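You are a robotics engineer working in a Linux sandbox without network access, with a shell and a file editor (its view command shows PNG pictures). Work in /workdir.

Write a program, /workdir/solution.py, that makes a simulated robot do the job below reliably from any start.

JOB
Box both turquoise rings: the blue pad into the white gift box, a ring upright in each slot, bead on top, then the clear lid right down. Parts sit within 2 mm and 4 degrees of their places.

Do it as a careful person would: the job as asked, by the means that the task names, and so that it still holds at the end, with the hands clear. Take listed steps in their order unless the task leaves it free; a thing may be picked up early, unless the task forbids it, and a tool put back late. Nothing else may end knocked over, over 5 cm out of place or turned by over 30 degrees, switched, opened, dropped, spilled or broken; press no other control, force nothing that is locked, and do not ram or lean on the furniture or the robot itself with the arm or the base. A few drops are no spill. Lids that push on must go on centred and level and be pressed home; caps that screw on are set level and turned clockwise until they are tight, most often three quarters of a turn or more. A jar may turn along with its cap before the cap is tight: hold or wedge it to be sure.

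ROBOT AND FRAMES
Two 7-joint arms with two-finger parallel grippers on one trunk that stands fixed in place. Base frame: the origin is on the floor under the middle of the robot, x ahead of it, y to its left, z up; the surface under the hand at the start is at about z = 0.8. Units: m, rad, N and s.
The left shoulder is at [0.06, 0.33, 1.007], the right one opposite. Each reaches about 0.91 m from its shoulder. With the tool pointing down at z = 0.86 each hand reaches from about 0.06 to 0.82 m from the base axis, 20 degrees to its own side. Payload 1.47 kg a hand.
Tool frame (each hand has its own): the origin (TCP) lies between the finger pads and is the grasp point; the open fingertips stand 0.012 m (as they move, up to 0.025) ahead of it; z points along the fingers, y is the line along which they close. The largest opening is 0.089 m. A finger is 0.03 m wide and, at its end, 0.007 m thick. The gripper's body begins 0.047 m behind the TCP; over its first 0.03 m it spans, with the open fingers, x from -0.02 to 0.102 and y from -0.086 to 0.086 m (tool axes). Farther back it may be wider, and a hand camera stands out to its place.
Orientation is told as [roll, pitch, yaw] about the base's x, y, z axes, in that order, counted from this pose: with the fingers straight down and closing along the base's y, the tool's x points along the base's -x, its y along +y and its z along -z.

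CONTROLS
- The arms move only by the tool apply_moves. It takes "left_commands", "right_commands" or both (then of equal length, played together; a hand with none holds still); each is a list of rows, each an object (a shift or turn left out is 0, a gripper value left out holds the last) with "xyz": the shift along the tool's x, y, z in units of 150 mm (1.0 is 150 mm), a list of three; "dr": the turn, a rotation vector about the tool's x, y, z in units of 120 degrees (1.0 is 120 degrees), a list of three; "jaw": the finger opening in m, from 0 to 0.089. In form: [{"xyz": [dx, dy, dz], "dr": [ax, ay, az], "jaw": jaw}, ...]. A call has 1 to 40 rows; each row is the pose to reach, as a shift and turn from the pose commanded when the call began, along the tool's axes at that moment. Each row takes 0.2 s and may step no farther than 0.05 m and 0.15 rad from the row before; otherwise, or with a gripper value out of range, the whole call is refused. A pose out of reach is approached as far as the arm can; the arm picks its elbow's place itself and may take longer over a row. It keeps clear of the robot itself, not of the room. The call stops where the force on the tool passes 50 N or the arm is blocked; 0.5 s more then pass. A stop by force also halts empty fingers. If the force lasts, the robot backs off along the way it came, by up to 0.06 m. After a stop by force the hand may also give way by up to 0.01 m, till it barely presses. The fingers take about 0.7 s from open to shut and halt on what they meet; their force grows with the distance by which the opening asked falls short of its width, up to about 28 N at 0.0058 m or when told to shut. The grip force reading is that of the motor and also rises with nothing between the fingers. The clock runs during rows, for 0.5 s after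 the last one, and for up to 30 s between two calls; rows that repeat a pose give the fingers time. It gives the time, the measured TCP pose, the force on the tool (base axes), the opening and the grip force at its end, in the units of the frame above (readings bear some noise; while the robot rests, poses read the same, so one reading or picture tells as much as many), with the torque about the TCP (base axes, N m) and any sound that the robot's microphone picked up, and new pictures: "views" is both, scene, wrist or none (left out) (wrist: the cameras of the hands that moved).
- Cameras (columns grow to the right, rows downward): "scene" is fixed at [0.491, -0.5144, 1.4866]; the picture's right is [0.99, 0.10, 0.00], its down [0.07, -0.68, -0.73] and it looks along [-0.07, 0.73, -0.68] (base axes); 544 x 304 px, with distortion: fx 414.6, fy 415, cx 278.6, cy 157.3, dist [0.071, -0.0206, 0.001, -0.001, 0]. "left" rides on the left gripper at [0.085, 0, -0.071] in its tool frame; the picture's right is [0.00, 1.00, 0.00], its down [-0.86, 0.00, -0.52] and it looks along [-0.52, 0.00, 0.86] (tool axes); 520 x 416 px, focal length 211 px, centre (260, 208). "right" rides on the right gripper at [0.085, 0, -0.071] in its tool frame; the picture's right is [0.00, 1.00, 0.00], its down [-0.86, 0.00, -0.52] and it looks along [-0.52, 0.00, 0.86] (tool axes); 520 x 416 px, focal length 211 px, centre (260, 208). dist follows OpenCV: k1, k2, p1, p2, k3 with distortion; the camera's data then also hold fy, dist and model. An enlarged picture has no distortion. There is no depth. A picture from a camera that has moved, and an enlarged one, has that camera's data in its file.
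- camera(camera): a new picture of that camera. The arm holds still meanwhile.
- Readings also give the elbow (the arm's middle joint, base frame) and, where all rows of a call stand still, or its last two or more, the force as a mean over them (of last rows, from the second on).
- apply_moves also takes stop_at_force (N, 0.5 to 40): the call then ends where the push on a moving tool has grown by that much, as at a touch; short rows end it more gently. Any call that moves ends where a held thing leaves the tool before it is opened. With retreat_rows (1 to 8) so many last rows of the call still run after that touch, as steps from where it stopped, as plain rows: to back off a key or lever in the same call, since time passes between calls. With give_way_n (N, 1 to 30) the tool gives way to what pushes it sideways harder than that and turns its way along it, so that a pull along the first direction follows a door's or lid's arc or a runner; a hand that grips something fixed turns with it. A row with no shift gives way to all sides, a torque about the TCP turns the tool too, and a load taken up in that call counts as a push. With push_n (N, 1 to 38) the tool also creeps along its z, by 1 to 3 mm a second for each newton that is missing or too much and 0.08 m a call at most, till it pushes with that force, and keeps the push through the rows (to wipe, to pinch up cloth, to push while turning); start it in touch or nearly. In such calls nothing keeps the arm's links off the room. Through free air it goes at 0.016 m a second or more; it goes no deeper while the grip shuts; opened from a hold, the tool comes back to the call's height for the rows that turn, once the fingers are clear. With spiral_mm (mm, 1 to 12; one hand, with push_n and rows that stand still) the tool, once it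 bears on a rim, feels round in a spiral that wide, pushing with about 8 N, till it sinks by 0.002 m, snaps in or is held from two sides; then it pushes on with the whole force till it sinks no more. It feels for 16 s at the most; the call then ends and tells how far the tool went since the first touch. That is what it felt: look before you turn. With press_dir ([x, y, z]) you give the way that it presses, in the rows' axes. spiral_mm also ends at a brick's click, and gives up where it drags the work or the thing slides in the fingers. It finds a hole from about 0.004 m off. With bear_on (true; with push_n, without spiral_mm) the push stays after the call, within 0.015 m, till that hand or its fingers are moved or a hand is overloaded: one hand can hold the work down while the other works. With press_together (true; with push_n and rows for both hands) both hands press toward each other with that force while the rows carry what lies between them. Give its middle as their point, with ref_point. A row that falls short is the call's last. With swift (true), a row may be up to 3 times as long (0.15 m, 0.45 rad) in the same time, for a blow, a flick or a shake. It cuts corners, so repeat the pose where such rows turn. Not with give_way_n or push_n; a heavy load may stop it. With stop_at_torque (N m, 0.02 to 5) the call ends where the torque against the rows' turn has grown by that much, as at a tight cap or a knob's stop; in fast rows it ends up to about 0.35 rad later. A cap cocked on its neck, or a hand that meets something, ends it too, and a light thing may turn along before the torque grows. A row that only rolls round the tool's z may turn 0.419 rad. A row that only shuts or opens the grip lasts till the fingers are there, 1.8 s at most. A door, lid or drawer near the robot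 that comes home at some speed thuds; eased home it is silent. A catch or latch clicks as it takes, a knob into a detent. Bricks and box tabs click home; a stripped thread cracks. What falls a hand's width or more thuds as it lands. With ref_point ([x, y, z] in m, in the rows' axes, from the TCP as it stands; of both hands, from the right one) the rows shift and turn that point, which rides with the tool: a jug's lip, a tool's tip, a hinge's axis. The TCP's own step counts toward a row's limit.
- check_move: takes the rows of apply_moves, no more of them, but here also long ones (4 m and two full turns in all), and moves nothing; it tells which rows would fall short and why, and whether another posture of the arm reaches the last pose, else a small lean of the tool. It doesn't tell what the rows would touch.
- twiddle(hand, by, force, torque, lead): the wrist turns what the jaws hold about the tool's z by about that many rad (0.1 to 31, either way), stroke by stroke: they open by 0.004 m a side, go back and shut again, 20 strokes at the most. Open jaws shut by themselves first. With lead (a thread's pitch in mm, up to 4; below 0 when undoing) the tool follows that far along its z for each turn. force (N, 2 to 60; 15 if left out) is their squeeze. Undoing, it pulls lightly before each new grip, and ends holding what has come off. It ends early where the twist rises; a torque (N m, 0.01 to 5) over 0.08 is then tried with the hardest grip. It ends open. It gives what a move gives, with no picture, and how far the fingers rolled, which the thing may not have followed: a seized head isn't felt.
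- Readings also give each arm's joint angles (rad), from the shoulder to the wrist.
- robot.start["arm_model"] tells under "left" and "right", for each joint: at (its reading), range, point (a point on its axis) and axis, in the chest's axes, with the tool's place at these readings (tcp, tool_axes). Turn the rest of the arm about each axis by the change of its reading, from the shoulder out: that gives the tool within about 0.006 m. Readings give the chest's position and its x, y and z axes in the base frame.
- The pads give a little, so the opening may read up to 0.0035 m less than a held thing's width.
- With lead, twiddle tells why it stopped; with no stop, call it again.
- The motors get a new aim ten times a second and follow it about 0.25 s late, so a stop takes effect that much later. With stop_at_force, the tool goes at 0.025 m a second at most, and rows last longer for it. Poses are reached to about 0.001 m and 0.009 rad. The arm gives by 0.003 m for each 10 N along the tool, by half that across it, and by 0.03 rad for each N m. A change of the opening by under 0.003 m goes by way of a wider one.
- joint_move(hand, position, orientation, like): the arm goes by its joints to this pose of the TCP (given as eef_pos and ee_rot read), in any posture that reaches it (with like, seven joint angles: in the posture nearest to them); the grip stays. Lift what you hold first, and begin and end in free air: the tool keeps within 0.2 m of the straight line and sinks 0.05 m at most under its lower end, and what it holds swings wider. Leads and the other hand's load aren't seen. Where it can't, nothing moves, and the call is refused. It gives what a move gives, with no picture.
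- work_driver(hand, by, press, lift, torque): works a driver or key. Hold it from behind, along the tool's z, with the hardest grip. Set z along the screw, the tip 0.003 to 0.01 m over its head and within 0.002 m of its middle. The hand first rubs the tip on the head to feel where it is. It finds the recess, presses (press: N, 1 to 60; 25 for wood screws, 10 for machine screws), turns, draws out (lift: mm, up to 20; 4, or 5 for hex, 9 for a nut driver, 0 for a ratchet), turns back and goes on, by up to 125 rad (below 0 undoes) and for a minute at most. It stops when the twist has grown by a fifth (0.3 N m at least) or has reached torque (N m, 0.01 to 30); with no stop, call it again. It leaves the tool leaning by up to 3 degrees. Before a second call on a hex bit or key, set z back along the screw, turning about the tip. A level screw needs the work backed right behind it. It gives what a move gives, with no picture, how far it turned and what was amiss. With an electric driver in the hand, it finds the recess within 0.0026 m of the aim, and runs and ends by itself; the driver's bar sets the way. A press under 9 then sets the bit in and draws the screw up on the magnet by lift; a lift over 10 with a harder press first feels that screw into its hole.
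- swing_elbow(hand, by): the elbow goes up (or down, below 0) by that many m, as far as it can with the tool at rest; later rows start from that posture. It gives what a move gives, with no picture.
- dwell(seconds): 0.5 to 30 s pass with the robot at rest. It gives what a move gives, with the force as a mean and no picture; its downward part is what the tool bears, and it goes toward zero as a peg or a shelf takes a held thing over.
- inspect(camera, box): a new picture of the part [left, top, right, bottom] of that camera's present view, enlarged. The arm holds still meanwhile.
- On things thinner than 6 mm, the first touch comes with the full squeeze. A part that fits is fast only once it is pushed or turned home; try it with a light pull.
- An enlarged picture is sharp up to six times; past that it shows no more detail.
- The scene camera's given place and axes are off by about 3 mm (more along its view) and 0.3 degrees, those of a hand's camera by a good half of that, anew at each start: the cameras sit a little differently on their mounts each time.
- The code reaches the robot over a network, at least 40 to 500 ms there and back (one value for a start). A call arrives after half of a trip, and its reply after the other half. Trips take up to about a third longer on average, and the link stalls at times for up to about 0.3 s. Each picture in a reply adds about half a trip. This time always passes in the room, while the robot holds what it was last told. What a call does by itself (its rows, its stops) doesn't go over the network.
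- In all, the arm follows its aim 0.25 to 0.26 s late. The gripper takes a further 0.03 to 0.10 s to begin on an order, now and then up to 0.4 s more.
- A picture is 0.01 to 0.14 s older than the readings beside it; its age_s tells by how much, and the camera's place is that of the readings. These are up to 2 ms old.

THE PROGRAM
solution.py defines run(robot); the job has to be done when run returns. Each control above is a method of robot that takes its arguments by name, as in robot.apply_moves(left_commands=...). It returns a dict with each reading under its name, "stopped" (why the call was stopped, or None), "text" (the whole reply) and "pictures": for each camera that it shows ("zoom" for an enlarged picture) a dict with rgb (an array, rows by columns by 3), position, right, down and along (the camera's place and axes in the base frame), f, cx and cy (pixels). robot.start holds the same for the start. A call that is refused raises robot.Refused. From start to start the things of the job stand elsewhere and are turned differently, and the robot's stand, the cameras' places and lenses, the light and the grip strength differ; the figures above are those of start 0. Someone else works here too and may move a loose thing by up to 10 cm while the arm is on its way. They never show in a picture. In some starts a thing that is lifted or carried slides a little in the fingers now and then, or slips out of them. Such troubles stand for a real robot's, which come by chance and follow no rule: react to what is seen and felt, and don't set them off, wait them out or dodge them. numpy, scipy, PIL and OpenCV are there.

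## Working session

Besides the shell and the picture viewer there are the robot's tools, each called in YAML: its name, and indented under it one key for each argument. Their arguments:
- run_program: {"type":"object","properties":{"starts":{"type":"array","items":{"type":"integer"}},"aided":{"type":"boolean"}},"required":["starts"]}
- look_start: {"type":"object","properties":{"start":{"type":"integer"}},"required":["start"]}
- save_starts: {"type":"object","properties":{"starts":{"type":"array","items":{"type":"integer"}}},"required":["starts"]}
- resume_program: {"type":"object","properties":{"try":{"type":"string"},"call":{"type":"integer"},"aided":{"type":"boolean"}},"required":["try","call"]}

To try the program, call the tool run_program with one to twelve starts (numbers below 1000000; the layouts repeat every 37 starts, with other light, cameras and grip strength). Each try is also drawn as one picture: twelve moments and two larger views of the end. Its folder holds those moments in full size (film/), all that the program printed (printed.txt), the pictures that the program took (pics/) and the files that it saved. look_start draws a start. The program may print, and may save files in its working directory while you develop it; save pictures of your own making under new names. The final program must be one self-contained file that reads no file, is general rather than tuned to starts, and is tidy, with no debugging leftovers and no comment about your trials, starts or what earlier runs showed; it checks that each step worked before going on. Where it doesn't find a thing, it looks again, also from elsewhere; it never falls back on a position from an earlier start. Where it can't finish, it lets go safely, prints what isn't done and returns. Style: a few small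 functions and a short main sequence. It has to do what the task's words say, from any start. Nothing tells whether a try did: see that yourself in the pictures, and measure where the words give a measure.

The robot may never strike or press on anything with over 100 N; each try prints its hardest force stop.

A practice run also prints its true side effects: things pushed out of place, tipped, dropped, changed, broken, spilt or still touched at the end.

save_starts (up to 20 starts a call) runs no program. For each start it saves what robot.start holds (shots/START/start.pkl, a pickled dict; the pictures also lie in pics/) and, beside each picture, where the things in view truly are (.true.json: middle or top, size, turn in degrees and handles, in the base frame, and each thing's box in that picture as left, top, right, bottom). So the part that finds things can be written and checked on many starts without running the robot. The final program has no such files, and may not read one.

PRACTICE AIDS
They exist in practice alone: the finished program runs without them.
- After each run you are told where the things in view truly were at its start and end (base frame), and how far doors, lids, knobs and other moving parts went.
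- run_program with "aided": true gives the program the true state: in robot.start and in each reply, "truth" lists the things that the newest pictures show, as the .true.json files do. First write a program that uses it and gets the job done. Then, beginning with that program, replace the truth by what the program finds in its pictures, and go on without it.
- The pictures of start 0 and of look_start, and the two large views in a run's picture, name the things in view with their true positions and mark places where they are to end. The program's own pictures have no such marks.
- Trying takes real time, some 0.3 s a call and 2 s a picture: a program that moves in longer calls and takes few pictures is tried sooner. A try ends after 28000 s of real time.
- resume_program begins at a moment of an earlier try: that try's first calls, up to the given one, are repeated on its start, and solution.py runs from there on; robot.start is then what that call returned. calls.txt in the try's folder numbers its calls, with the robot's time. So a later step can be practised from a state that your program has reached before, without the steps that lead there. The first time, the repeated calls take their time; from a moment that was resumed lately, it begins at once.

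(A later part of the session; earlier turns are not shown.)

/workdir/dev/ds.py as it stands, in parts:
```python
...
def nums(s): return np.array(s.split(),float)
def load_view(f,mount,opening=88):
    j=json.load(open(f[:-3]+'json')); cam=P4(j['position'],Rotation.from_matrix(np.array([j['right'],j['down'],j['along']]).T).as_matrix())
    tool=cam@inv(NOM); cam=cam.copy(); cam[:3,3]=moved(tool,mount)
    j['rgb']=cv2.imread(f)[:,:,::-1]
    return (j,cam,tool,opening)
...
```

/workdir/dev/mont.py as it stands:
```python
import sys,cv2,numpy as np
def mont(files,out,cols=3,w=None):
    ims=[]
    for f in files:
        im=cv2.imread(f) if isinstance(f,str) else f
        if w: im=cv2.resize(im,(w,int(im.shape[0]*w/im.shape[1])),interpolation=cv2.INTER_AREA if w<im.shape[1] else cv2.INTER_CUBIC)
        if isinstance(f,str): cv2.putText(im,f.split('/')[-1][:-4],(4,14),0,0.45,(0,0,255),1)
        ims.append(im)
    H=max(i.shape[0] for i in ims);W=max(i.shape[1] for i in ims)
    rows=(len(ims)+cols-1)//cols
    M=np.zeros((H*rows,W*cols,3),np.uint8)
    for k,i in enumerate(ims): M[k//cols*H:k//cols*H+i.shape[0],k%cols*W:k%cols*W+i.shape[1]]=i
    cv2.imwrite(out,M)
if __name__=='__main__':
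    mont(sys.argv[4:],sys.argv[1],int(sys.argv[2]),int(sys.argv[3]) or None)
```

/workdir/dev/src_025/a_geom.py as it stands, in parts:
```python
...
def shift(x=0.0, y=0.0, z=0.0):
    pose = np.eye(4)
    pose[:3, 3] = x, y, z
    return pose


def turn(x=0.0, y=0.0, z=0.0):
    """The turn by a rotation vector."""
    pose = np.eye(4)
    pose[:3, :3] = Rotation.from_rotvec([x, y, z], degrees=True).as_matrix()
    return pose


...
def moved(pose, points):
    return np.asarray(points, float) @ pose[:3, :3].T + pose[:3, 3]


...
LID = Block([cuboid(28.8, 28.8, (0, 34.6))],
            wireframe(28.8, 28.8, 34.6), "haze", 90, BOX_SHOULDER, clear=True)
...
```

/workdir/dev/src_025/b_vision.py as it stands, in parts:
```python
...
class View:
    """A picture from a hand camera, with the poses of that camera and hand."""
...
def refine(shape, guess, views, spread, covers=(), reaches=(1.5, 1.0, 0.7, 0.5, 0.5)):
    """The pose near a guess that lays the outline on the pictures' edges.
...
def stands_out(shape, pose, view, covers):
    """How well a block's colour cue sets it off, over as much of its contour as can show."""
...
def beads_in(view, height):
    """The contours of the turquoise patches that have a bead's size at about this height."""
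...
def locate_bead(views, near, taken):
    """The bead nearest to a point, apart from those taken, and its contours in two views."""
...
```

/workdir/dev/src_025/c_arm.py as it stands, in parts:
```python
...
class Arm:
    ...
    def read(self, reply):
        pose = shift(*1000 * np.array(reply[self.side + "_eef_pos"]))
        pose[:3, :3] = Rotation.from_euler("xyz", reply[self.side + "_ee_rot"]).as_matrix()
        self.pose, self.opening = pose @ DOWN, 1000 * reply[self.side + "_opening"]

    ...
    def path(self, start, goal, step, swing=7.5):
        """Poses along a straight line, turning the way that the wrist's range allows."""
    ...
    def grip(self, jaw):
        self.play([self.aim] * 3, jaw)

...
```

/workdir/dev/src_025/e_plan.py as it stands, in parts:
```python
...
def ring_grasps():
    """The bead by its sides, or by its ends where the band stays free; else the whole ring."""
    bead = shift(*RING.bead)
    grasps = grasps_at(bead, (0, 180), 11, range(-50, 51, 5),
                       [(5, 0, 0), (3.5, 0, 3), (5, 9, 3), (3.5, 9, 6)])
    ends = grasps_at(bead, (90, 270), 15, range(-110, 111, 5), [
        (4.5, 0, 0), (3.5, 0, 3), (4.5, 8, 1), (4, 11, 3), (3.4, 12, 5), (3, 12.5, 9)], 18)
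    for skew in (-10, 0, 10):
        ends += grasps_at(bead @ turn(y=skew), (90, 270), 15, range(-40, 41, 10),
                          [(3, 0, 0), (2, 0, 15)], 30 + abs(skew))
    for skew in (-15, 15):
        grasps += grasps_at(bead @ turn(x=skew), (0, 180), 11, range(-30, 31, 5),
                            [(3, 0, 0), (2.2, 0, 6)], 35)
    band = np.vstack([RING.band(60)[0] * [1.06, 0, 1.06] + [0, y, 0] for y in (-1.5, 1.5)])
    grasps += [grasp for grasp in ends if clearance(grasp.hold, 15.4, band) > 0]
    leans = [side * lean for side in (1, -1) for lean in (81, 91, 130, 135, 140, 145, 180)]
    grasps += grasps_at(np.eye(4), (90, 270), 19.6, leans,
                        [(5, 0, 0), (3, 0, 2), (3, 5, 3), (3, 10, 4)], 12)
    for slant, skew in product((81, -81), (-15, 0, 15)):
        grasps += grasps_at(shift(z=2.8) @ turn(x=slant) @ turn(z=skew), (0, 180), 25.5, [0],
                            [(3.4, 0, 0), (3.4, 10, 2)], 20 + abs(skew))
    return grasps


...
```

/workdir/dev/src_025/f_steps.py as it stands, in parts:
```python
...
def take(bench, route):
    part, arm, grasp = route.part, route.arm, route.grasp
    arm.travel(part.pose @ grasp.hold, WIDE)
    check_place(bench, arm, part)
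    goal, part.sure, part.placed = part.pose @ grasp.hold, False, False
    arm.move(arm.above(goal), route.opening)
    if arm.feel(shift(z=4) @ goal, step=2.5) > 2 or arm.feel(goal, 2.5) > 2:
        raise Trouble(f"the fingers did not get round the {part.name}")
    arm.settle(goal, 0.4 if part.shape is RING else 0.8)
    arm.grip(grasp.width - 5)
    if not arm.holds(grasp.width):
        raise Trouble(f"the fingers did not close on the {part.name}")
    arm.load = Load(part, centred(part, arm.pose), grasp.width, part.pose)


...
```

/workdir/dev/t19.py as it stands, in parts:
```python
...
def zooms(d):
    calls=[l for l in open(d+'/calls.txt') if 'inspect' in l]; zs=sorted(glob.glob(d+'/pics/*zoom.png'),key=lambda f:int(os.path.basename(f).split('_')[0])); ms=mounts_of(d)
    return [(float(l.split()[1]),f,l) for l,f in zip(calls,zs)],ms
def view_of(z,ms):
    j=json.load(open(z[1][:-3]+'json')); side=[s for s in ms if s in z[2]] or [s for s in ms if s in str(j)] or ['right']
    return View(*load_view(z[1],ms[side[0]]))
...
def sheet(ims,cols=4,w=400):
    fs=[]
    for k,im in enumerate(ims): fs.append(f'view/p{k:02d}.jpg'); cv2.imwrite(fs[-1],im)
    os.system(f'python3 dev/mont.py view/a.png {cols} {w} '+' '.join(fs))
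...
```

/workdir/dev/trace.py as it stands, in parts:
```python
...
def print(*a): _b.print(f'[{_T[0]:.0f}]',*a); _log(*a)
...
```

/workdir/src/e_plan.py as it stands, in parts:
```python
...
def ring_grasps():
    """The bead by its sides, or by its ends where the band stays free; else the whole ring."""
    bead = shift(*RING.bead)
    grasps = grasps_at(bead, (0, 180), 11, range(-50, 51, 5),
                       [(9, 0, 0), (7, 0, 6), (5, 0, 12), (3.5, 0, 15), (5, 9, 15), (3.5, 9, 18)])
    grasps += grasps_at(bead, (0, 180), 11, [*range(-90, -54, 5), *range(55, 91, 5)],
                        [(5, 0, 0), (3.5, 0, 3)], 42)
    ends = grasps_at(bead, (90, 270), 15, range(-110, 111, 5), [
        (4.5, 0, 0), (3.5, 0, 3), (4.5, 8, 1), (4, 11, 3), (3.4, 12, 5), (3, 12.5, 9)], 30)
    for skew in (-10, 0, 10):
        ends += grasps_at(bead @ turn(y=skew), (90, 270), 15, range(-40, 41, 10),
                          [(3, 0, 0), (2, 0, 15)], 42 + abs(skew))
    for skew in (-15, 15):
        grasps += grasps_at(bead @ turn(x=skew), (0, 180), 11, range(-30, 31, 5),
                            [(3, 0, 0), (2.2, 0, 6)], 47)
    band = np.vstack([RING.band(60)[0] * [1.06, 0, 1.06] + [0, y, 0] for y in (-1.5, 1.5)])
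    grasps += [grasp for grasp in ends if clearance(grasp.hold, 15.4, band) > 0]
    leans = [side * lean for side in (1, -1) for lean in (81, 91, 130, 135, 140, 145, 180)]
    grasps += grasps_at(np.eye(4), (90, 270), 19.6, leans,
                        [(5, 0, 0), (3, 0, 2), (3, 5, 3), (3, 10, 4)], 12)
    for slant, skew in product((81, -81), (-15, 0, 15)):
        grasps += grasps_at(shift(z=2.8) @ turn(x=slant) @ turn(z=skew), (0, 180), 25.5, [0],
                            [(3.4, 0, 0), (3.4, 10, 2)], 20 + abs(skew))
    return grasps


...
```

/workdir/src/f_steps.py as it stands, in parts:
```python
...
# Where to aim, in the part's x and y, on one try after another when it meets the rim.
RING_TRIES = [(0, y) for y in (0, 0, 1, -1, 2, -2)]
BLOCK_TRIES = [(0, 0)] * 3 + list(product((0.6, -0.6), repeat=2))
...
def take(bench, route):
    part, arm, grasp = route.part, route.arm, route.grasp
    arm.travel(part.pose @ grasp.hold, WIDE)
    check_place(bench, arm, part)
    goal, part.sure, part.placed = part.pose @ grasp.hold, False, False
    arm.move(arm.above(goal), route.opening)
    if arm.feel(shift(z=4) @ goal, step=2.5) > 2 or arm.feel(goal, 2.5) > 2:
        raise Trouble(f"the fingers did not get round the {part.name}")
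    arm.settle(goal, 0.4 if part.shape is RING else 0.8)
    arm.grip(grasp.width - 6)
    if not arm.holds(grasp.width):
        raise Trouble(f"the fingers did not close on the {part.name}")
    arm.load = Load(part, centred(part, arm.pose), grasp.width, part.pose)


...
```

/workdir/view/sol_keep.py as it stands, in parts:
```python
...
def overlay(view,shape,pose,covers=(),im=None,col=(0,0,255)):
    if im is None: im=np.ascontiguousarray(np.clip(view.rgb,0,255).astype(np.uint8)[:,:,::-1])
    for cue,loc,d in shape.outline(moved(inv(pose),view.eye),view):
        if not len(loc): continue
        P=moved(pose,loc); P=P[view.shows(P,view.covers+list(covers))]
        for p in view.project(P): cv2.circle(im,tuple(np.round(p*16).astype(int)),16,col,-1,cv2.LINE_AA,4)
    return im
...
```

```bash
cd /workdir && rm -rf dev/src_027 && cp -r src dev/src_027 && python3 - <<'E'
import re
p='src/e_plan.py'; s=open(p).read()
s=s.replace("[(9, 0, 0), (7, 0, 6), (5, 0, 12), (3.5, 0, 15), (5, 9, 15), (3.5, 9, 18)]","[(5, 0, 0), (3.5, 0, 3), (5, 9, 3), (3.5, 9, 6)]")
s=s.replace("[(5, 0, 0), (3.5, 0, 3)], 42)","[(5, 0, 0), (3.5, 0, 3)], 30)")
s=s.replace("(3, 12.5, 9)], 30)","(3, 12.5, 9)], 18)")
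s=s.replace("42 + abs(skew))","30 + abs(skew))")
s=s.replace("[(3, 0, 0), (2.2, 0, 6)], 47)","[(3, 0, 0), (2.2, 0, 6)], 35)")
open(p,'w').write(s)
p='src/f_steps.py'; s=open(p).read()
s=s.replace("arm.grip(grasp.width - 6)","arm.grip(grasp.width - 5)")
s=s.replace("(0, 0, 1, -1, 2, -2)","(0, 0, 1, -1)")
open(p,'w').write(s)
E
diff -r dev/src_025 src; ls dev runs | head -120; cat dev/dbg.py dev/trace.py dev/sab.py
```

```text
diff -r dev/src_025/e_plan.py src/e_plan.py
30a31,32
>     grasps += grasps_at(bead, (0, 180), 11, [*range(-90, -54, 5), *range(55, 91, 5)],
>                         [(5, 0, 0), (3.5, 0, 3)], 30)
59,60c61,63
<     PAD: block_grasps(PAD, 45, [(8, 0, 0), (5.5, 0, 4), (5.5, 12, 15), (3.5, 12, 25)]),
<     LID: block_grasps(LID, 58, [(15, 0, 0), (8, 0, 4)]),
---
>     PAD: block_grasps(PAD, 45, [(13, 0, 0), (10.5, 0, 8), (8, 0, 14), (5.5, 0, 18),
>                                 (5.5, 12, 25), (3.5, 12, 35)]),
>     LID: block_grasps(LID, 58, [(15, 0, 0), (8, 0, 14)]),
155c158,159
<         seats.append(Seat(box, shift(z=BOX_FLOOR) @ turn(z=yaw), BOX_RIM - BOX_FLOOR, 7, 2 * later))
---
>         seats += [Seat(box, shift(z=BOX_FLOOR) @ turn(z=yaw), BOX_RIM - BOX_FLOOR, drop,
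>                        2 * later + drop / 2) for drop in (7, 11)]
diff -r dev/src_025/f_steps.py src/f_steps.py
6c6
< RING_TRIES = [(0, y) for y in (0, 1.2, -1.2, 0.5, -0.5, 2.3, -2.3, 1.5, -1.5)]
---
> RING_TRIES = [(0, y) for y in (0, 0, 1, -1)]
61,64c61,66
<         starts = [shift(z=-drop) @ arm.pose @ turn(x=x, z=z) @ held
<                   for drop, x, z in product(range(0, 13, 2), (-6, 0, 6), (-6, 0, 6))]
<         pinch = shift(z=fingertip(width) - 4)
<         starts += [arm.pose @ pinch @ turn(y=y) @ inv(pinch) @ held for y in range(-24, 25, 6)]
---
>         pinch = shift(*moved(held, RING.bead if part.shape is RING else part.shape.middle))
>         slides = [*product(range(0, 13, 2), (-7, 0, 7), [0], (-7, 0, 7)),
>                   *product((0, 3, 6), [0], range(-24, 25, 6), [0]),
>                   *product((0, 3), (-15, 0, 15), [0], (-15, 0, 15))]
>         starts = [shift(z=-drop) @ arm.pose @ pinch @ turn(*swing) @ inv(pinch) @ held
>                   for drop, *swing in slides]
96c98
<     return any(arm.feel(shift(z=-2) @ goal, force) - 2 < max(2, 0.4 * way_in) for force in (3, 6))
---
>     return arm.feel(shift(z=-2) @ goal, step=0.5) - 2 < max(2, 0.4 * way_in)
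213c215
<     for _ in range(24):
---
>     for _ in range(36):
224c226
<             if troubles[str(trouble)] > 3:
---
>             if troubles[str(trouble)] > 7:
dev:
base.py
dbg.py
ds.py
e5.py
e6.py
e7.py
e8.py
explore1.py
explore2.py
explore3.py
explore4.py
g1.py
lids.pkl
m1.py
m2.py
m3.py
m4.py
m5.py
meas.py
mont.py
mounts.pkl
mounts2.pkl
off.py
rings.pkl
sab.py
src_016
src_022
src_025
src_027
st1.py
st2.py
st3.py
sum.sh
sum2.sh
t1.py
t10.py
t11.py
t12.py
t13.py
t14.py
t15.py
t16.py
t17.py
t18.py
t19.py
t2.py
t20.py
t21.py
t22.py
t23.py
t24.py
t25.py
t26.py
t27.py
t28.py
t3.py
t4.py
t5.py
t8.py
t9.py
trace.py

runs:
004_start0
005_start2
006_start0
007_start24
007_start4
007_start5
007_start9
008_start0
009_start3
010_start3
011_start3
012_start1
012_start10
012_start13
012_start16
012_start20
012_start22
012_start25
012_start3
012_start6
012_start9
013_start0
014_start0
014_start9
015_start13
015_start22
015_start5
015_start9
016_start1
016_start11
016_start2
016_start4
016_start5
016_start6
016_start7
016_start8
017_start7
018_start7
019_start7
020_start7
021_start42
021_start44
021_start53
021_start55
021_start57
021_start61
021_start62
021_start68
022_start10
022_start15
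022_start19
022_start3
023_start12
023_start14
023_start15
023_start3


# ---- development helpers
import pickle
np.set_printoptions(precision=2,suppress=True,linewidth=170)
def desc(T): return f'{T[:3,3]} yaw {heading(T):.1f} tilt {tilt(T):.1f}'
def rel(T): return f'{T[:3,3]} {turn_of(T)}'
def overlay(view,shape,pose,covers=(),im=None,col=(0,0,255)):
    if im is None: im=np.ascontiguousarray(np.clip(view.rgb,0,255).astype(np.uint8)[:,:,::-1])
    for cue,loc,d in shape.outline(moved(inv(pose),view.eye),view):
        if not len(loc): continue
        P=moved(pose,loc); P=P[view.shows(P,view.covers+list(covers))]
        for p in view.project(P): cv2.circle(im,tuple(np.round(p*16).astype(int)),16,col,-1,cv2.LINE_AA,4)
    return im
_n=[0]
def show(tag,view,shape,pose,covers=()):
    _n[0]+=1; cv2.imwrite(f'ov{_n[0]:03d}_{tag}.jpg',overlay(view,shape,pose,covers))
def truth_of(r,name):
    return [shift(t['centre'][0]*1000,t['centre'][1]*1000,800)@turn(z=t['yaw']) for t in r['truth'] if t['name']==name]


# ---- development tracing
import time as _time
_T=[0.0]
import builtins as _b
def _log(*a):
    with open('trace.txt','a') as f: _b.print(f'[{_T[0]:.0f}]',*a,file=f)
def print(*a): _b.print(f'[{_T[0]:.0f}]',*a); _log(*a)
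def _wrap(owner,name,after):
    f=owner[name] if isinstance(owner,dict) else getattr(owner,name)
    def g(*a,**k):
        t=_time.process_time(); r=f(*a,**k); after(r,_time.process_time()-t,*a,**k); return r
    if isinstance(owner,dict): owner[name]=g
    else: setattr(owner,name,g)
G=globals(); NAMES={PAD:'pad',BOX:'box',LID:'lid',HOLDER:'holder',RING:'ring'}
def _ang(arm,q): return "(tw%d ln%d st%d)"%(arm.twist(q),180-tilt(q),arm.stretch(q))
_last=[None]; _LOG=[]
_truth={}
def _read(r,dt,arm,reply):
    _T[0]=reply.get('t',_T[0]); arm.force=np.array(reply[arm.side+'_force']); arm.joints=np.array(reply[arm.side+'_joint angles']); arm.reply=reply
_wrap(Arm,'read',_read)
_wrap(View,'__init__',lambda r,dt,v,pic,*a:setattr(v,'raw',pic['rgb']))
_wrap(Arm,'look',lambda r,dt,*a,**k:_last.__setitem__(0,r))
_wrap(Arm,'calibrate',lambda r,dt,arm:_log('cal',arm.side,arm.calibrated,arm.mount[:3,3]))
def _play(r,dt,arm,poses,jaw=None,**o):
    if r=='short': _log('  STOP short',[l for l in arm.reply['text'].split('\n') if 'out of reach' in l],arm.joints)
    elif r and 'stop_at_force' not in o: _log('  STOP',arm.reply['stopped'][:90],arm.opening,desc(arm.pose@DOWN))
    if abs(arm.joints[0])>2.2: _log('  STOP? joints',arm.side,arm.joints)
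_wrap(Arm,'play',_play)
_wrap(Arm,'feel',lambda r,dt,arm,goal,*a,**k:_log('   feel',(arm.pose-goal)[:3,3],'F',arm.force,'stop' if arm.aim is arm.pose else ''))
_wrap(Arm,'settle',lambda r,dt,arm,goal,*a,**k:_log('   settle',(arm.pose-goal)[:3,3],round(gap(arm.pose,goal)[1],2)))
_wrap(Arm,'reaches',lambda r,dt,arm,p:r or _log('  unreachable',arm.side,[_ang(arm,q) for q in p[1::3]]))
def _fb(r,dt,shape,guess,views,covers,*a):
    _log('  fit',NAMES[shape],desc(r.pose),'q',round(r.quality,2),len(views),'c%.2f'%np.mean([stands_out(shape,r.pose,v,covers) for v in views]),f'{dt:.1f}s ov{_n[0]+1}'); show(NAMES[shape],views[-1],shape,r.pose,covers)
_wrap(G,'fit_block',_fb)
def _fr(r,dt,views,near,taken,covers):
    _log('  fit ring',r.pose is not None and desc(r.pose),r.pose is not None and moved(r.pose,RING.bead),'q',round(r.quality,2),f'{dt:.1f}s')
    for v in views: show('ring',v,RING,r.pose if r.pose is not None else shift(*near),covers)
_wrap(G,'fit_ring',_fr)
def _ch(r,dt,bench,part,seats):
    part=r.part
    ends=[p@r.grasp.hold for p in(part.pose,place_of(r.seat))]
    _log('ROUTE',part.name,r.arm.side,'to',r.seat.host and r.seat.host.name,'cost',round(r.cost,1),'w',r.grasp.width,'gc',r.grasp.cost,'open',r.opening,[_ang(r.arm,q) for q in ends],f'{dt:.1f}s')
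_wrap(G,'choose',_ch)
def _cp(r,dt,bench,arm,part):
    if part.shape is RING: show('hover',_last[0],RING,part.pose)
_wrap(G,'check_place',_cp)
_wrap(G,'take',lambda r,dt,bench,route:_log(' took',route.part.name,route.arm.opening))
_wrap(G,'roll_upright',lambda r,dt,arm,seat:_log('ROUTE rolled',rel(inv(place_of(seat))@arm.pose@arm.load.held)))
_cl=check_load
def check_load(arm):
    part,held=arm.load[:2]
    try: _cl(arm)
    finally:
        q=refine(part.shape,part.pose,[_last[0]],(.01,)*6).quality
        if q<.8 or gap(held,arm.load[1])[0]>1.5: v=_last[0]; pickle.dump((NAMES[part.shape],dict(rgb=v.raw,f=v.focal,cx=v.centre[0]+.5,cy=v.centre[1]+.5),v.camera,v.tool,v.opening,held),open(f'held{_T[0]:.0f}.pkl','wb'))
        _log('  in hand',rel(inv(held)@arm.load[1]),'q',round(q,2),'open',arm.opening); show('held',_last[0],part.shape,part.pose)
def _se(r,dt,bench,part):
    p=RING.bead if part.shape is RING else np.zeros(3)
    st=min([inv(levelled(s.host.pose)@s.pose)@part.pose for s in seats_of(bench,part)],key=lambda s:norm(s[:3,3])+norm(turn_of(s)))
    if norm(st[:3,3])<25: _log('SEATED' if r else 'NOT SEATED',part.name,moved(st,p)-p,turn_of(st))
_wrap(G,'seated',_se)
_run=run
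def run(robot):
    import traceback
    for side in('left','right'):
        if side not in robot.start.get('pictures',{}): robot.start.setdefault('pictures',{})[side]=robot.camera(camera=side)['pictures'][side]
    try: _run(robot)
    except Exception: traceback.print_exc(file=__import__('sys').stdout)


# ---- practice: let parts fall on purpose, to exercise the recovery
_todo=dict(SAB); _rng=[None]; _cl2=check_load; _seat=[None]
_wrap(G,'choose',lambda r,dt,*a:_seat.__setitem__(0,r.seat))
def check_load(arm):
    part=arm.load.part; kind=NAMES[part.shape]
    if _rng[0] is None: _rng[0]=np.random.default_rng(int(abs(arm.robot.start['left_eef_pos'][0])*1e6)+SEED)
    if _todo.get(kind,0)>0 and _seat[0].host is not None and _seat[0].host.name in('box','pad'):
        _todo[kind]-=1; r=_rng[0]; d=r.uniform(*dict(ring=(3,40),pad=(3,50),lid=(3,60))[kind]); a=r.uniform(0,6.28)
        g=shift(d*np.cos(a),d*np.sin(a),0)@arm.aim
        if arm.stretch(g)>STRETCH-10: g=shift(-d*np.cos(a),-d*np.sin(a),0)@arm.aim
        arm.move(g@turn(z=r.uniform(-12,12)))
        p=arm.pose@arm.load.held; arm.play([arm.aim]*4,arm.opening+12); arm.play([arm.aim]*3,arm.load.width-12)
        t=arm.robot.camera(camera='scene').get('truth',[])
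        _log('STOP sabotage',kind,round(d),p[:3,3],[(x['name'][:9],x['centre'],x.get('yaw'),x.get('tilt')) for x in t if kind in x['name'] and 'holder' not in x['name'] and norm(np.array(x['centre'][:2])*1000-p[:2,3])<110])
        raise Trouble(f'sabotage {kind} {_todo[kind]}')
    _cl2(arm)

_sv=Bench.survey; _t0=[0]
def _survey(b,first=0):
    _t0[0]+=first>0
    if _t0[0]>2 or _T[0]>3000: raise RuntimeError('long search')
    _sv(b,first)
Bench.survey=_survey
```

```bash
cd /workdir && cat dev/t19.py dev/ds.py dev/off.py; ls runs | tail -40; ls runs/027_start32 | head -30; ls runs/027_start32/pics | tail; tail -20 runs/027_start32/trace.txt; cat dev/sum2.sh
```

```text
# lid fits in recorded zoom views; args: run, times of the trace's lid fits
exec(open('/workdir/dev/ds.py').read().split("if __name__")[0])
def mounts_of(d): return {l.split()[2]:nums(re.findall(r'\[([^\]]*)\]',l)[1]) for l in open(d+'/trace.txt') if ' cal ' in l}
def zooms(d):
    calls=[l for l in open(d+'/calls.txt') if 'inspect' in l]; zs=sorted(glob.glob(d+'/pics/*zoom.png'),key=lambda f:int(os.path.basename(f).split('_')[0])); ms=mounts_of(d)
    return [(float(l.split()[1]),f,l) for l,f in zip(calls,zs)],ms
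def view_of(z,ms):
    j=json.load(open(z[1][:-3]+'json')); side=[s for s in ms if s in z[2]] or [s for s in ms if s in str(j)] or ['right']
    return View(*load_view(z[1],ms[side[0]]))
def grown(s,g): return [x+[[-g],[g]] for x in s]
def sheet(ims,cols=4,w=400):
    fs=[]
    for k,im in enumerate(ims): fs.append(f'view/p{k:02d}.jpg'); cv2.imwrite(fs[-1],im)
    os.system(f'python3 dev/mont.py view/a.png {cols} {w} '+' '.join(fs))
if __name__=='__main__':
    d='runs/023_start3'; Z,ms=zooms(d)
    print([(z[0]) for z in Z if 400<z[0]<700]); print(Z[5][2], open(Z[5][1][:-3]+'json').read()[:400])
    box=shift(568.4,-106.1,800.3)@turn(z=76.7); pad=box@shift(z=3.8)
    covers=[(box,grown(BOX.solids,2)),(pad,grown(PAD.solids,2))]+[(pad@shift(y=y,z=18.3),grown(RING.solids,2)) for y in(10.45,-10.45)]+[(shift(470.4,-67.4,800.3)@turn(z=90),grown(HOLDER.solids,2))]
    ims=[]
    def at(t): return [view_of(z,ms) for z in Z if abs(z[0]-t)<2.1][0]
    import sys
    for z in Z:
        if 415<z[0]<530:
            v=view_of(z,ms)
            if not v.shows(box[None,:3,3])[0] or v.scale(box[:3,3])>7: continue
            t=time.time(); r=fit_block(LID,box@shift(z=11.8),[v],covers,35)
            print(z[0],moved(r.pose,LID.middle),desc(r.pose),round(r.quality,2),f'{time.time()-t:.1f}s'); ims.append(overlay(v,LID,r.pose))
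    sheet(ims)
# dataset of upright ring view pairs from old runs
exec(open('/workdir/dev/off.py').read())
import glob,re,json,os
def nums(s): return np.array(s.split(),float)
def load_view(f,mount,opening=88):
    j=json.load(open(f[:-3]+'json')); cam=P4(j['position'],Rotation.from_matrix(np.array([j['right'],j['down'],j['along']]).T).as_matrix())
    tool=cam@inv(NOM); cam=cam.copy(); cam[:3,3]=moved(tool,mount)
    j['rgb']=cv2.imread(f)[:,:,::-1]
    return (j,cam,tool,opening)
if __name__=='__main__':
  data=[]
  for d in sorted(glob.glob('runs/01[3-6]_*')):
    if not os.path.exists(d+'/trace.txt'): continue
    st=int(d.split('start')[1])%37
    tr=json.load(open(f'shots/{st}/pics/000_scene.true.json')); tr=tr if isinstance(tr,list) else tr['things']
    zt=[float(l.split()[1]) for l in open(d+'/calls.txt') if 'inspect' in l]; zs=sorted(glob.glob(d+'/pics/*zoom.png'))
    if len(zt)!=len(zs): print('skip',d,len(zt),len(zs)); continue
    mounts=[];pad=None;holder=None
    for l in open(d+'/trace.txt'):
        T=float(l[1:l.index(']')]); B=re.findall(r'\[([^\]]*)\]',l)
        if ' cal ' in l: mounts.append(nums(B[1]))
        for nm in('pad','holder'):
            if f'fit {nm} ' in l:
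                p=shift(*nums(B[1]))@turn(z=float(l.split('yaw')[1].split()[0]))
                if nm=='pad': pad=p
                else: holder=p
        if 'fit ring [' in l and 'tilt 0.' in l and float(l.split(' q ')[1].split()[0])>.75:
            pose=shift(*nums(B[1]))@turn(z=float(l.split('yaw')[1].split()[0]))
            k=max(i for i,t in enumerate(zt) if t<=T+1)
            covers=[(p,s.solids) for p,s in((pad,PAD),(holder,HOLDER)) if p is not None]
            bestv=None
            for m in mounts:
                raw=[load_view(zs[i],m) for i in(k-1,k)]
                f=refine(RING,pose,[View(*r) for r in raw],(1,1,1,.05,.05,3),covers)
                sc=f.quality-gap(f.pose,pose)[0]*.2
                if bestv is None or sc>bestv[0]: bestv=(sc,raw,f)
            if bestv[2].quality<.7: continue
            kind=None
            if pad is not None and norm(pad[:2,3]-pose[:2,3])<13: kind,yaw='pad',heading(pad)
            for t in tr:
                if t['name']=='turquoise ring' and norm(np.array(t['centre'][:2])*1000-pose[:2,3])<2 and T<100: kind,yaw=('holder' if t['centre'][2]>.817 else 'table'),t['yaw']
            if kind: data.append(dict(run=d[5:],T=T,raw=bestv[1],pose=bestv[2].pose,covers=covers,kind=kind,yaw=yaw))
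  print(len(data),Counter(x['kind'] for x in data)); pickle.dump(data,open('dev/rings.pkl','wb'))
import pickle,sys,time
exec(open('/workdir/src/a_geom.py').read()+open('/workdir/src/b_vision.py').read())
sys.path.insert(0,'/workdir/dev')
from mont import mont
np.set_printoptions(precision=2,suppress=True,linewidth=170)
def P4(p,R):
    T=np.eye(4);T[:3,:3]=R;T[:3,3]=np.array(p)*1000;return T
NOM=P4([0.085,0,-0.0706],Rotation.from_matrix(np.array([[0,1,0],[-0.856,0,-0.517],[-0.517,0,0.856]]).T).as_matrix())
def desc(T): return f'{T[:3,3]} yaw {heading(T):.1f} tilt {tilt(T):.1f}'
def overlay(view,shape,pose,covers=(),im=None,col=(0,0,255)):
    if im is None: im=np.ascontiguousarray(np.clip(view.rgb,0,255).astype(np.uint8)[:,:,::-1])
    for cue,loc,d in shape.outline(moved(inv(pose),view.eye),view):
        if not len(loc): continue
        P=moved(pose,loc); P=P[view.shows(P,view.covers+list(covers))]
        for p in view.project(P): cv2.circle(im,tuple(np.round(p*16).astype(int)),16,col,-1,cv2.LINE_AA,4)
    return im
021_start53
021_start55
021_start57
021_start61
021_start62
021_start68
022_start10
022_start15
022_start19
022_start3
023_start12
023_start14
023_start15
023_start3
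024_start12
024_start14
024_start15
024_start3
025_start17
025_start21
025_start23
025_start26
026_start18
026_start27
026_start28
026_start29
026_start30
026_start31
026_start32
026_start33
026_start34
026_start35
026_start36
026_start74
027_start32
027_start35
027_start42
027_start55
027_start61
027_start74
calls.txt
film
film.png
held735.pkl
ov001_pad.jpg
ov002_holder.jpg
ov003_holder.jpg
ov004_holder.jpg
ov005_holder.jpg
ov006_holder.jpg
ov007_box.jpg
ov008_lid.jpg
ov009_lid.jpg
ov010_ring.jpg
ov011_ring.jpg
ov012_ring.jpg
ov013_ring.jpg
ov014_pad.jpg
ov015_box.jpg
ov016_pad.jpg
ov017_pad.jpg
ov018_pad.jpg
ov019_pad.jpg
ov020_pad.jpg
ov021_box.jpg
ov022_pad.jpg
ov023_held.jpg
ov024_box.jpg
ov025_box.jpg
ov026_pad.jpg
515_zoom.json
515_zoom.png
519_zoom.json
519_zoom.png
520_zoom.json
520_zoom.png
533_zoom.json
533_zoom.png
537_zoom.json
537_zoom.png
[724]    feel [0.57 0.9  0.3 ] F [-0.1 -0.6 -0.5] 
[726]    feel [ 0.47 -0.2   0.4 ] F [-0.7  0.5  0.3] 
[726]    settle [ 0.47 -0.2   0.4 ] 0.22
[728]  took lid 58.0
[735]   in hand [ -0.24  -0.22 -11.11] [-0.16  0.44 -0.1 ] q 0.88 open 58.0
[735]   fit box [688.   -54.52 800.3 ] yaw 44.7 tilt 0.0 q 0.66 1 c0.26 0.7s ov82
[744]   in hand [ 0.04  0.03 -0.02] [ 0.08 -0.07  0.01] q 0.95 open 58.0
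[744]   fit box [693.32 -49.39 800.3 ] yaw 44.8 tilt 0.0 q 0.75 1 c0.56 0.7s ov84
[749]   in hand [0.01 0.03 0.01] [ 0.04 -0.03  0.01] q 0.97 open 58.0
[749]   fit box [689.53 -53.25 800.29] yaw 44.7 tilt 0.0 q 0.74 1 c0.60 0.7s ov86
[754]   in hand [ 0.02 -0.01 -0.04] [ 0.03 -0.02  0.05] q 0.97 open 58.0
[754]   fit box [691.86 -50.93 800.29] yaw 44.7 tilt 0.0 q 0.77 1 c0.75 0.6s ov88
[760]    feel [ 0.68  0.56 -0.17] F [-0.5  0.  -0.9] 
[763]    settle [-0.12  0.16  0.03] 0.11
[768]    feel [0.68 0.36 1.13] F [-0.2  0.4  2.8] 
[770]    feel [0.58 0.26 6.03] F [-0.4  0.1  8.2] 
[785]   fit box [694.44 -48.4  800.24] yaw 44.7 tilt 0.0 q 0.59 2 c0.52 0.9s ov89
[785]   fit lid [692.73 -50.18 811.41] yaw -45.3 tilt 0.0 q 0.91 2 c0.75 0.1s ov90
[785] SEATED lid [ 0.08  1.14 -0.68] [-0.02 -0.02  0.04]
[800] Both rings are boxed.
#!/bin/sh
for d in "$@"; do echo "== $d"; python3 - $d <<'PY'
import sys,re,numpy as np
out=[]
for l in open(sys.argv[1]+'/trace.txt'):
    B=re.findall(r'\[([^\]]*)\]',l); t=B[0]
    if 'ROUTE' in l and 'cost' in l:
        m=re.search(r'ROUTE (.*) (left|right) to (.*) cost \S+ w (\S+) gc (\S+)',l); ln=re.findall(r'ln(\d+)',l)
        out.append(f"\n[{t}] {m[1].split()[0]}>{m[3]} {m[2][0]} w{m[4]} gc{float(m[5]):.0f} l{'/'.join(ln)}:")
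    elif 'in hand' in l:
        v=np.array(B[1].split(),float);a=np.array(B[2].split(),float);q=float(l.split(' q ')[1].split()[0])
        if np.linalg.norm(v)>1 or np.linalg.norm(a)>3 or q<.7: out.append(f" hand({' '.join('%.1f'%x for x in v)}|{' '.join('%.0f'%x for x in a)} q{q})")
    elif 'feel' in l and 'stop' in l: out.append(' s%.1f'%float(B[1].split()[2]))
    elif 'left the tool' in l: out.append(' DROP')
    elif 'Trouble' in l: out.append(f' [{t}]'+l.split('Trouble:')[1].strip()[-32:]+';')
    elif 'NOT SEATED' in l: out.append(f" NS({' '.join('%.1f'%float(x) for x in B[1].split())}|{' '.join('%.0f'%float(x) for x in B[2].split())})")
    elif 'boxed' in l or 'Not in' in l or 'STOP' in l: out.append(' '+l.strip()[:70])
print(''.join(out).strip())
PY
done
```

```bash
cd /workdir && cat > dev/t30.py <<'E'
# beads through the closed lid, in the last two close views of each run
exec(open('/workdir/dev/t19.py').read().split("if __name__=='__main__':\n    d=")[0])
ims=[]
for d in sorted(glob.glob('runs/02[1-7]_*')):
    if not os.path.exists(d+'/trace.txt'): continue
    L=open(d+'/trace.txt').read().split('\n')
    if not any('Both rings' in l for l in L): continue
    l=[l for l in L if 'fit lid' in l][-1]; B=re.findall(r'\[([^\]]*)\]',l)
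    lid=shift(*nums(B[1]))@turn(z=float(l.split('yaw')[1].split()[0]))
    Z,ms=zooms(d); vs=[view_of(z,ms) for z in Z[-2:]]
    c=moved(lid,[0,0,23.1]); out=[]; taken=[]
    for k in range(2):
        b,_=locate_bead(vs,c,taken)
        if b is None: out.append(None); continue
        taken.append(b); out.append(moved(inv(lid),b).round(1))
    print(d[5:],out,[len(beads_in(v,c[2])) for v in vs])
    if any(o is None for o in out) or d.endswith('027_start32'): ims+=[np.clip(v.rgb,0,255).astype(np.uint8)[:,:,::-1] for v in vs]
sheet(ims[:24],6,260)
E
python3 dev/t30.py
```

```text
021_start42 [array([  0.9, -10. ,  21.8]), array([ 1.9, 10.7, 21.5])] [2, 2]
021_start44 [array([  0.4, -10.1,  23.8]), array([-0.4, 10.2, 23.6])] [2, 2]
021_start53 [array([10.1, -0.3, 24.2]), array([-10.2,  -4.2,  22.7])] [2, 2]
021_start55 [array([ 0.9, 10.2, 23.4]), array([  0.5, -10.3,  23.4])] [2, 2]
021_start61 [array([ 9.3,  1.1, 24.8]), array([-11.8,   0.5,  24.4])] [2, 2]
021_start62 [array([ 0.2, 10.9, 21.7]), array([  0.3, -11. ,  21.8])] [2, 2]
021_start68 [array([  0.5, -10. ,  24.9]), array([-0.2, 10.2, 25. ])] [3, 2]
024_start12 [array([ 0.3, 10.2, 24.8]), array([ -0.5, -10.8,  24.6])] [2, 2]
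024_start14 [array([ 0.9, -8.8, 22.3]), array([ 0.6, 11.2, 24. ])] [2, 2]
024_start15 [array([ 1.6, -9.8, 24.9]), array([ 0.6, 10.3, 24.6])] [2, 2]
025_start17 [array([-0.4,  9.4, 24.4]), array([ -0.6, -11.7,  24.4])] [2, 2]
025_start21 [array([-10.2,  -0.5,  20.2]), array([10.3, -1. , 20.4])] [2, 2]
025_start23 [array([ 9.3, -1.1, 24.1]), array([-11.1,  -1.8,  22.8])] [2, 2]
025_start26 [array([ 1.1, -8.7, 20.1]), array([ 0.6, 10.5, 24.2])] [2, 2]
026_start18 [array([  0.1, -10.2,  23.8]), array([-0.3, 10.7, 23.4])] [2, 2]
026_start27 [array([-0.1, -8.4, 21.1]), array([-1. , 10.8, 24.5])] [2, 2]
026_start28 [array([-11.5,  -0.1,  24.5]), None] [1, 2]
026_start29 [array([ 1.2, 10.2, 24.5]), array([  1.2, -10.7,  25. ])] [2, 2]
026_start30 [array([-1.4, -7.6, 26.4]), array([-0.1, 11. , 24.4])] [2, 2]
026_start31 [array([-8.9,  0.9, 24.4]), array([12.4,  0.5, 24.5])] [2, 2]
026_start33 [array([ 0.2,  9.5, 22.9]), array([ -0.1, -11.1,  23.2])] [2, 2]
026_start34 [None, None] [2, 0]
026_start36 [array([ 9.1, -1.7, 23.6]), array([-11.1,  -0.9,  22.7])] [2, 2]
027_start32 [array([-9.1, 10.6, 19.1]), array([12. , 11.3, 19. ])] [2, 2]
027_start35 [array([ 9.4,  1.3, 25. ]), array([-10.1,   0.7,  24.7])] [2, 2]
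027_start42 [array([ -0. , -10.1,  21.6]), array([ 0.2, 10.6, 21.3])] [2, 2]
027_start55 [array([-10.4,   2.3,  23.1]), array([10.9,  2.3, 23.2])] [2, 2]
027_start61 [array([ 9.1,  1.8, 24.8]), array([-11.4,   2.1,  24.4])] [2, 2]
027_start74 [array([-8.8, -0.2, 22. ]), array([12.3,  0.3, 21.8])] [2, 2]
```

```bash
cd /workdir && grep -n "lid\|Trouble" runs/027_start55/trace.txt | cut -c1-170 | head -70
```

```text
10:[17]   fit lid [708.14  41.33 800.06] yaw 10.1 tilt 2.8 q 0.58 1 c0.68 0.5s ov9
11:[17]   fit lid [340.91 -86.22 812.03] yaw 0.2 tilt 0.5 q 0.52 1 c0.55 0.4s ov10
12:[17]   fit lid [511.88 168.41 812.5 ] yaw -2.8 tilt 1.5 q 0.37 1 c0.38 0.7s ov11
13:[17]   fit lid [ 870.81 -129.51  800.44] yaw 91.8 tilt 2.0 q 0.26 1 c0.26 0.7s ov12
14:[17]   fit lid [881.35 -93.71 799.79] yaw 4.6 tilt 2.7 q 0.4 1 c0.34 0.7s ov13
15:[17]   fit lid [ 396.45 -187.64  800.24] yaw 0.1 tilt 0.5 q 0.41 1 c0.35 0.6s ov14
20:[71]   fit lid [ 624.21 -104.71  799.7 ] yaw 79.4 tilt 0.2 q 1.0 1 c0.65 0.0s ov20
91:[392]   fit lid [ 623.92 -105.7   799.55] yaw 79.4 tilt 0.4 q 0.29 2 c0.15 1.2s ov53
92:[399]   fit lid [ 607.24 -102.83  799.26] yaw 79.8 tilt 0.3 q 0.12 2 c0.13 1.3s ov54
93:[409]   fit lid [342.04 -85.83 799.92] yaw -0.1 tilt 0.6 q 0.56 1 c0.49 0.9s ov55
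94:[409]   fit lid [511.44 167.98 812.12] yaw -3.1 tilt 1.3 q 0.45 1 c0.38 1.5s ov56
95:[409]   fit lid [880.59 -93.44 799.48] yaw 4.8 tilt 2.8 q 0.4 1 c0.34 1.4s ov57
96:[409]   fit lid [ 880.97 -131.75  800.91] yaw 91.6 tilt 1.2 q 0.33 1 c0.34 1.5s ov58
97:[409]   fit lid [396.15 165.2  800.34] yaw -1.1 tilt 0.6 q 0.45 1 c0.30 0.8s ov59
98:[409]   fit lid [632.76 159.58 812.55] yaw 85.4 tilt 1.1 q 0.36 1 c0.33 1.3s ov60
99:[409]   fit lid [707.24  41.91 812.04] yaw 10.7 tilt 0.0 q 0.0 1 c-0.04 0.6s ov61
100:[430]   fit lid [ 624.19 -105.17  800.18] yaw 79.4 tilt 0.2 q 1.0 1 c0.59 0.1s ov62
101:[449]   fit lid [ 624.29 -105.65  799.4 ] yaw 79.4 tilt 0.1 q 0.34 2 c0.17 1.8s ov63
102:[457]   fit lid [615.82 -98.66 814.21] yaw 80.4 tilt 2.3 q 0.12 2 c0.15 1.4s ov64
103:[467]   fit lid [ 624.41 -105.51  799.36] yaw 79.5 tilt 0.5 q 1.0 1 c0.51 0.0s ov65
104:[478]   fit lid [ 624.18 -105.87  799.36] yaw 79.3 tilt 0.3 q 0.29 2 c0.15 1.7s ov66
105:[486]   fit lid [ 608.01 -104.73  800.88] yaw 80.8 tilt 2.6 q 0.13 2 c0.19 1.8s ov67
106:[494]   fit lid [ 864.22 -137.55  811.71] yaw 2.9 tilt 0.9 q 0.26 1 c0.30 0.9s ov68
107:[494]   fit lid [399.64  75.89 800.05] yaw 0.3 tilt 0.3 q 0.19 1 c0.23 1.3s ov69
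108:[494]   fit lid [ 765.54 -162.4   813.12] yaw 37.1 tilt 0.3 q 0.4 1 c0.35 1.1s ov70
109:[494]   fit lid [ 862.98 -100.38  812.03] yaw 90.4 tilt 0.3 q 0.23 1 c0.26 1.2s ov71
110:[494]   fit lid [404.47  25.68 811.24] yaw 0.4 tilt 1.7 q 0.17 1 c0.24 1.5s ov72
111:[494]   fit lid [341.07  44.11 811.94] yaw -1.7 tilt 1.2 q 0.19 1 c0.17 1.0s ov73
112:[494]   fit lid [708.11  45.98 799.62] yaw 11.0 tilt 0.5 q 0.13 1 c0.18 1.3s ov74
113:[517]   fit lid [ 624.42 -105.37  800.35] yaw 79.6 tilt 0.9 q 0.92 1 c0.73 0.0s ov75
114:[539]   fit lid [ 624.14 -105.65  799.32] yaw 79.4 tilt 1.5 q 0.24 2 c0.16 1.8s ov76
115:[547]   fit lid [ 608.62 -104.43  801.89] yaw 80.3 tilt 1.7 q 0.12 2 c0.18 1.6s ov77
116:[547] Trouble: the lid cannot be found
117:[557]   fit lid [341.24 -85.31 811.55] yaw 0.6 tilt 0.8 q 0.53 1 c0.55 0.9s ov78
118:[557]   fit lid [513.82 177.43 800.68] yaw -2.3 tilt 0.5 q 0.35 1 c0.34 1.4s ov79
119:[557]   fit lid [ 864.76 -130.    812.23] yaw 92.4 tilt 1.0 q 0.28 1 c0.36 1.6s ov80
120:[557]   fit lid [881.16 -94.02 799.44] yaw 4.6 tilt 2.7 q 0.37 1 c0.33 1.1s ov81
121:[557]   fit lid [396.81 162.58 800.96] yaw -0.1 tilt 0.5 q 0.59 1 c0.36 0.9s ov82
122:[557]   fit lid [632.25 159.62 812.52] yaw 85.2 tilt 1.3 q 0.34 1 c0.32 1.2s ov83
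123:[557]   fit lid [708.48  40.89 800.36] yaw 10.9 tilt 0.0 q 0.0 1 c0.00 0.6s ov84
124:[578]   fit lid [512.78 177.38 811.99] yaw -5.3 tilt 1.4 q 0.39 1 c0.42 1.3s ov85
125:[578]   fit lid [ 624.39 -105.01  800.09] yaw 79.4 tilt 0.2 q 1.0 1 c0.61 0.7s ov86
135:[646]   fit lid [ 624.39 -105.86  799.24] yaw 79.4 tilt 0.2 q 0.29 2 c0.16 1.6s ov95
136:[654]   fit lid [616.26 -98.48 814.6 ] yaw 79.7 tilt 0.6 q 0.12 2 c0.14 1.8s ov96
137:[664]   fit lid [340.5  -86.29 811.69] yaw 0.1 tilt 0.4 q 0.52 1 c0.55 0.8s ov97
138:[664]   fit lid [514.25 178.22 800.62] yaw -2.6 tilt 0.8 q 0.39 1 c0.35 1.3s ov98
139:[664]   fit lid [881.61 -93.9  799.28] yaw 4.8 tilt 2.9 q 0.36 1 c0.32 1.3s ov99
140:[664]   fit lid [ 870.75 -127.29  800.22] yaw 94.1 tilt 0.4 q 0.22 1 c0.25 1.3s ov100
141:[664]   fit lid [397.08 162.88 799.84] yaw -0.0 tilt 0.7 q 0.66 1 c0.36 1.2s ov101
142:[664]   fit lid [ 396.31 -187.11  800.31] yaw 0.1 tilt 0.6 q 0.39 1 c0.30 1.3s ov102
143:[664]   fit lid [706.91  40.58 811.8 ] yaw 7.4 tilt 0.1 q 0.0 1 c-0.05 0.6s ov103
144:[685]   fit lid [ 624.2  -105.3   800.34] yaw 79.3 tilt 0.2 q 1.0 1 c0.62 0.8s ov104
145:[704]   fit lid [ 624.24 -105.81  799.46] yaw 79.4 tilt 0.3 q 0.31 2 c0.16 1.8s ov105
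146:[711]   fit lid [ 607.58 -102.87  799.23] yaw 79.5 tilt 0.3 q 0.1 2 c0.11 1.7s ov106
147:[722]   fit lid [ 624.24 -106.11  799.81] yaw 79.4 tilt 1.3 q 0.97 1 c0.52 0.0s ov107
148:[733]   fit lid [ 624.06 -105.9   799.64] yaw 79.4 tilt 0.4 q 0.36 2 c0.20 1.4s ov108
149:[741]   fit lid [ 624.22 -105.62  799.19] yaw 79.8 tilt 0.2 q 0.1 2 c0.06 1.7s ov109
150:[748]   fit lid [ 624.43 -105.59  799.36] yaw 79.7 tilt 0.2 q 0.72 2 c0.32 1.5s ov110
152:[774] ROUTE lid left to box cost 8.5 w 58 gc 0.0 open 66 ['(tw27 ln16 st580)', '(tw31 ln15 st579)'] 0.0s
153:[781]   fit lid [ 624.18 -105.81  800.1 ] yaw 79.5 tilt 0.3 q 1.0 1 c0.70 0.1s ov112
157:[790]  took lid 57.9
165:[830]   fit lid [708.13  41.05 811.92] yaw 97.4 tilt 0.5 q 0.99 2 c0.78 0.1s ov116
166:[830] SEATED lid [ 0.   -0.74 -0.17] [-0.34  0.37 -0.09]
```

```bash
cd /workdir && cat > dev/t31.py <<'E'
exec(open('/workdir/dev/t19.py').read().split("if __name__=='__main__':\n    d=")[0])
d='runs/027_start55'; Z,ms=zooms(d)
lid=shift(624.2,-105.8,799.8)@turn(z=79.4); ims=[]
for z in Z:
    if 380<z[0]<402 or 725<z[0]<785:
        for side in ms:
            v=View(*load_view(z[1],ms[side]))
            f=refine(LID,lid,[v],(2,2,2,2,2,3))
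            print(z[0],side,z[2][:70].strip(),'q',round(f.quality,2),'c',round(stands_out(LID,f.pose,v,[]),2),'sat',(v.rgb.min(2)>248).mean().round(2), v.eye.round(0))
        ims.append(overlay(v,LID,f.pose))
sheet(ims,4,380)
E
python3 dev/t31.py
```

```text
385.6 right 249 385.6 s inspect q 0.76 c 0.35 sat 0.19 [ 537. -107.  949.]
385.6 left 249 385.6 s inspect q 0.77 c 0.36 sat 0.19 [ 539. -108.  947.]
391.6 right 253 391.6 s inspect q 0.73 c -0.05 sat 0.34 [623. -18. 949.]
391.6 left 253 391.6 s inspect q 0.73 c -0.06 sat 0.34 [622. -20. 947.]
398.9 right 257 398.9 s inspect q 0.79 c 0.13 sat 0.31 [ 713. -103.  949.]
398.9 left 257 398.9 s inspect q 0.76 c 0.13 sat 0.31 [ 712. -102.  947.]
727.6 right 456 727.6 s inspect q 0.82 c 0.4 sat 0.09 [ 538. -110.  949.]
727.6 left 456 727.6 s inspect q 0.82 c 0.4 sat 0.09 [ 539. -111.  947.]
733.5 right 460 733.5 s inspect q 0.62 c -0.01 sat 0.44 [622. -19. 948.]
733.5 left 460 733.5 s inspect q 0.63 c -0.01 sat 0.44 [622. -21. 946.]
740.8 right 464 740.8 s inspect q 0.84 c 0.13 sat 0.37 [ 711. -103.  948.]
740.8 left 464 740.8 s inspect q 0.81 c 0.12 sat 0.37 [ 710. -103.  946.]
748.5 right 468 748.5 s inspect q 0.97 c 0.52 sat 0.0 [ 627. -193.  948.]
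748.5 left 468 748.5 s inspect q 0.97 c 0.52 sat 0.0 [ 628. -192.  946.]
767.5 right 476 767.5 s inspect q 0.0 c 0.0 sat 0.0 [609.  51. 933.]
767.5 left 476 767.5 s inspect q 0.0 c 0.0 sat 0.0 [611.  50. 931.]
773.6 right 480 773.6 s inspect q 0.0 c 0.0 sat 0.0 [688. -41. 951.]
773.6 left 480 773.6 s inspect q 0.0 c 0.0 sat 0.0 [689. -40. 949.]
781.2 right 485 781.2 s inspect q 0.7 c 0.48 sat 0.0 [521. -86. 920.]
781.2 left 485 781.2 s inspect q 1.0 c 0.7 sat 0.0 [522. -87. 919.]
```

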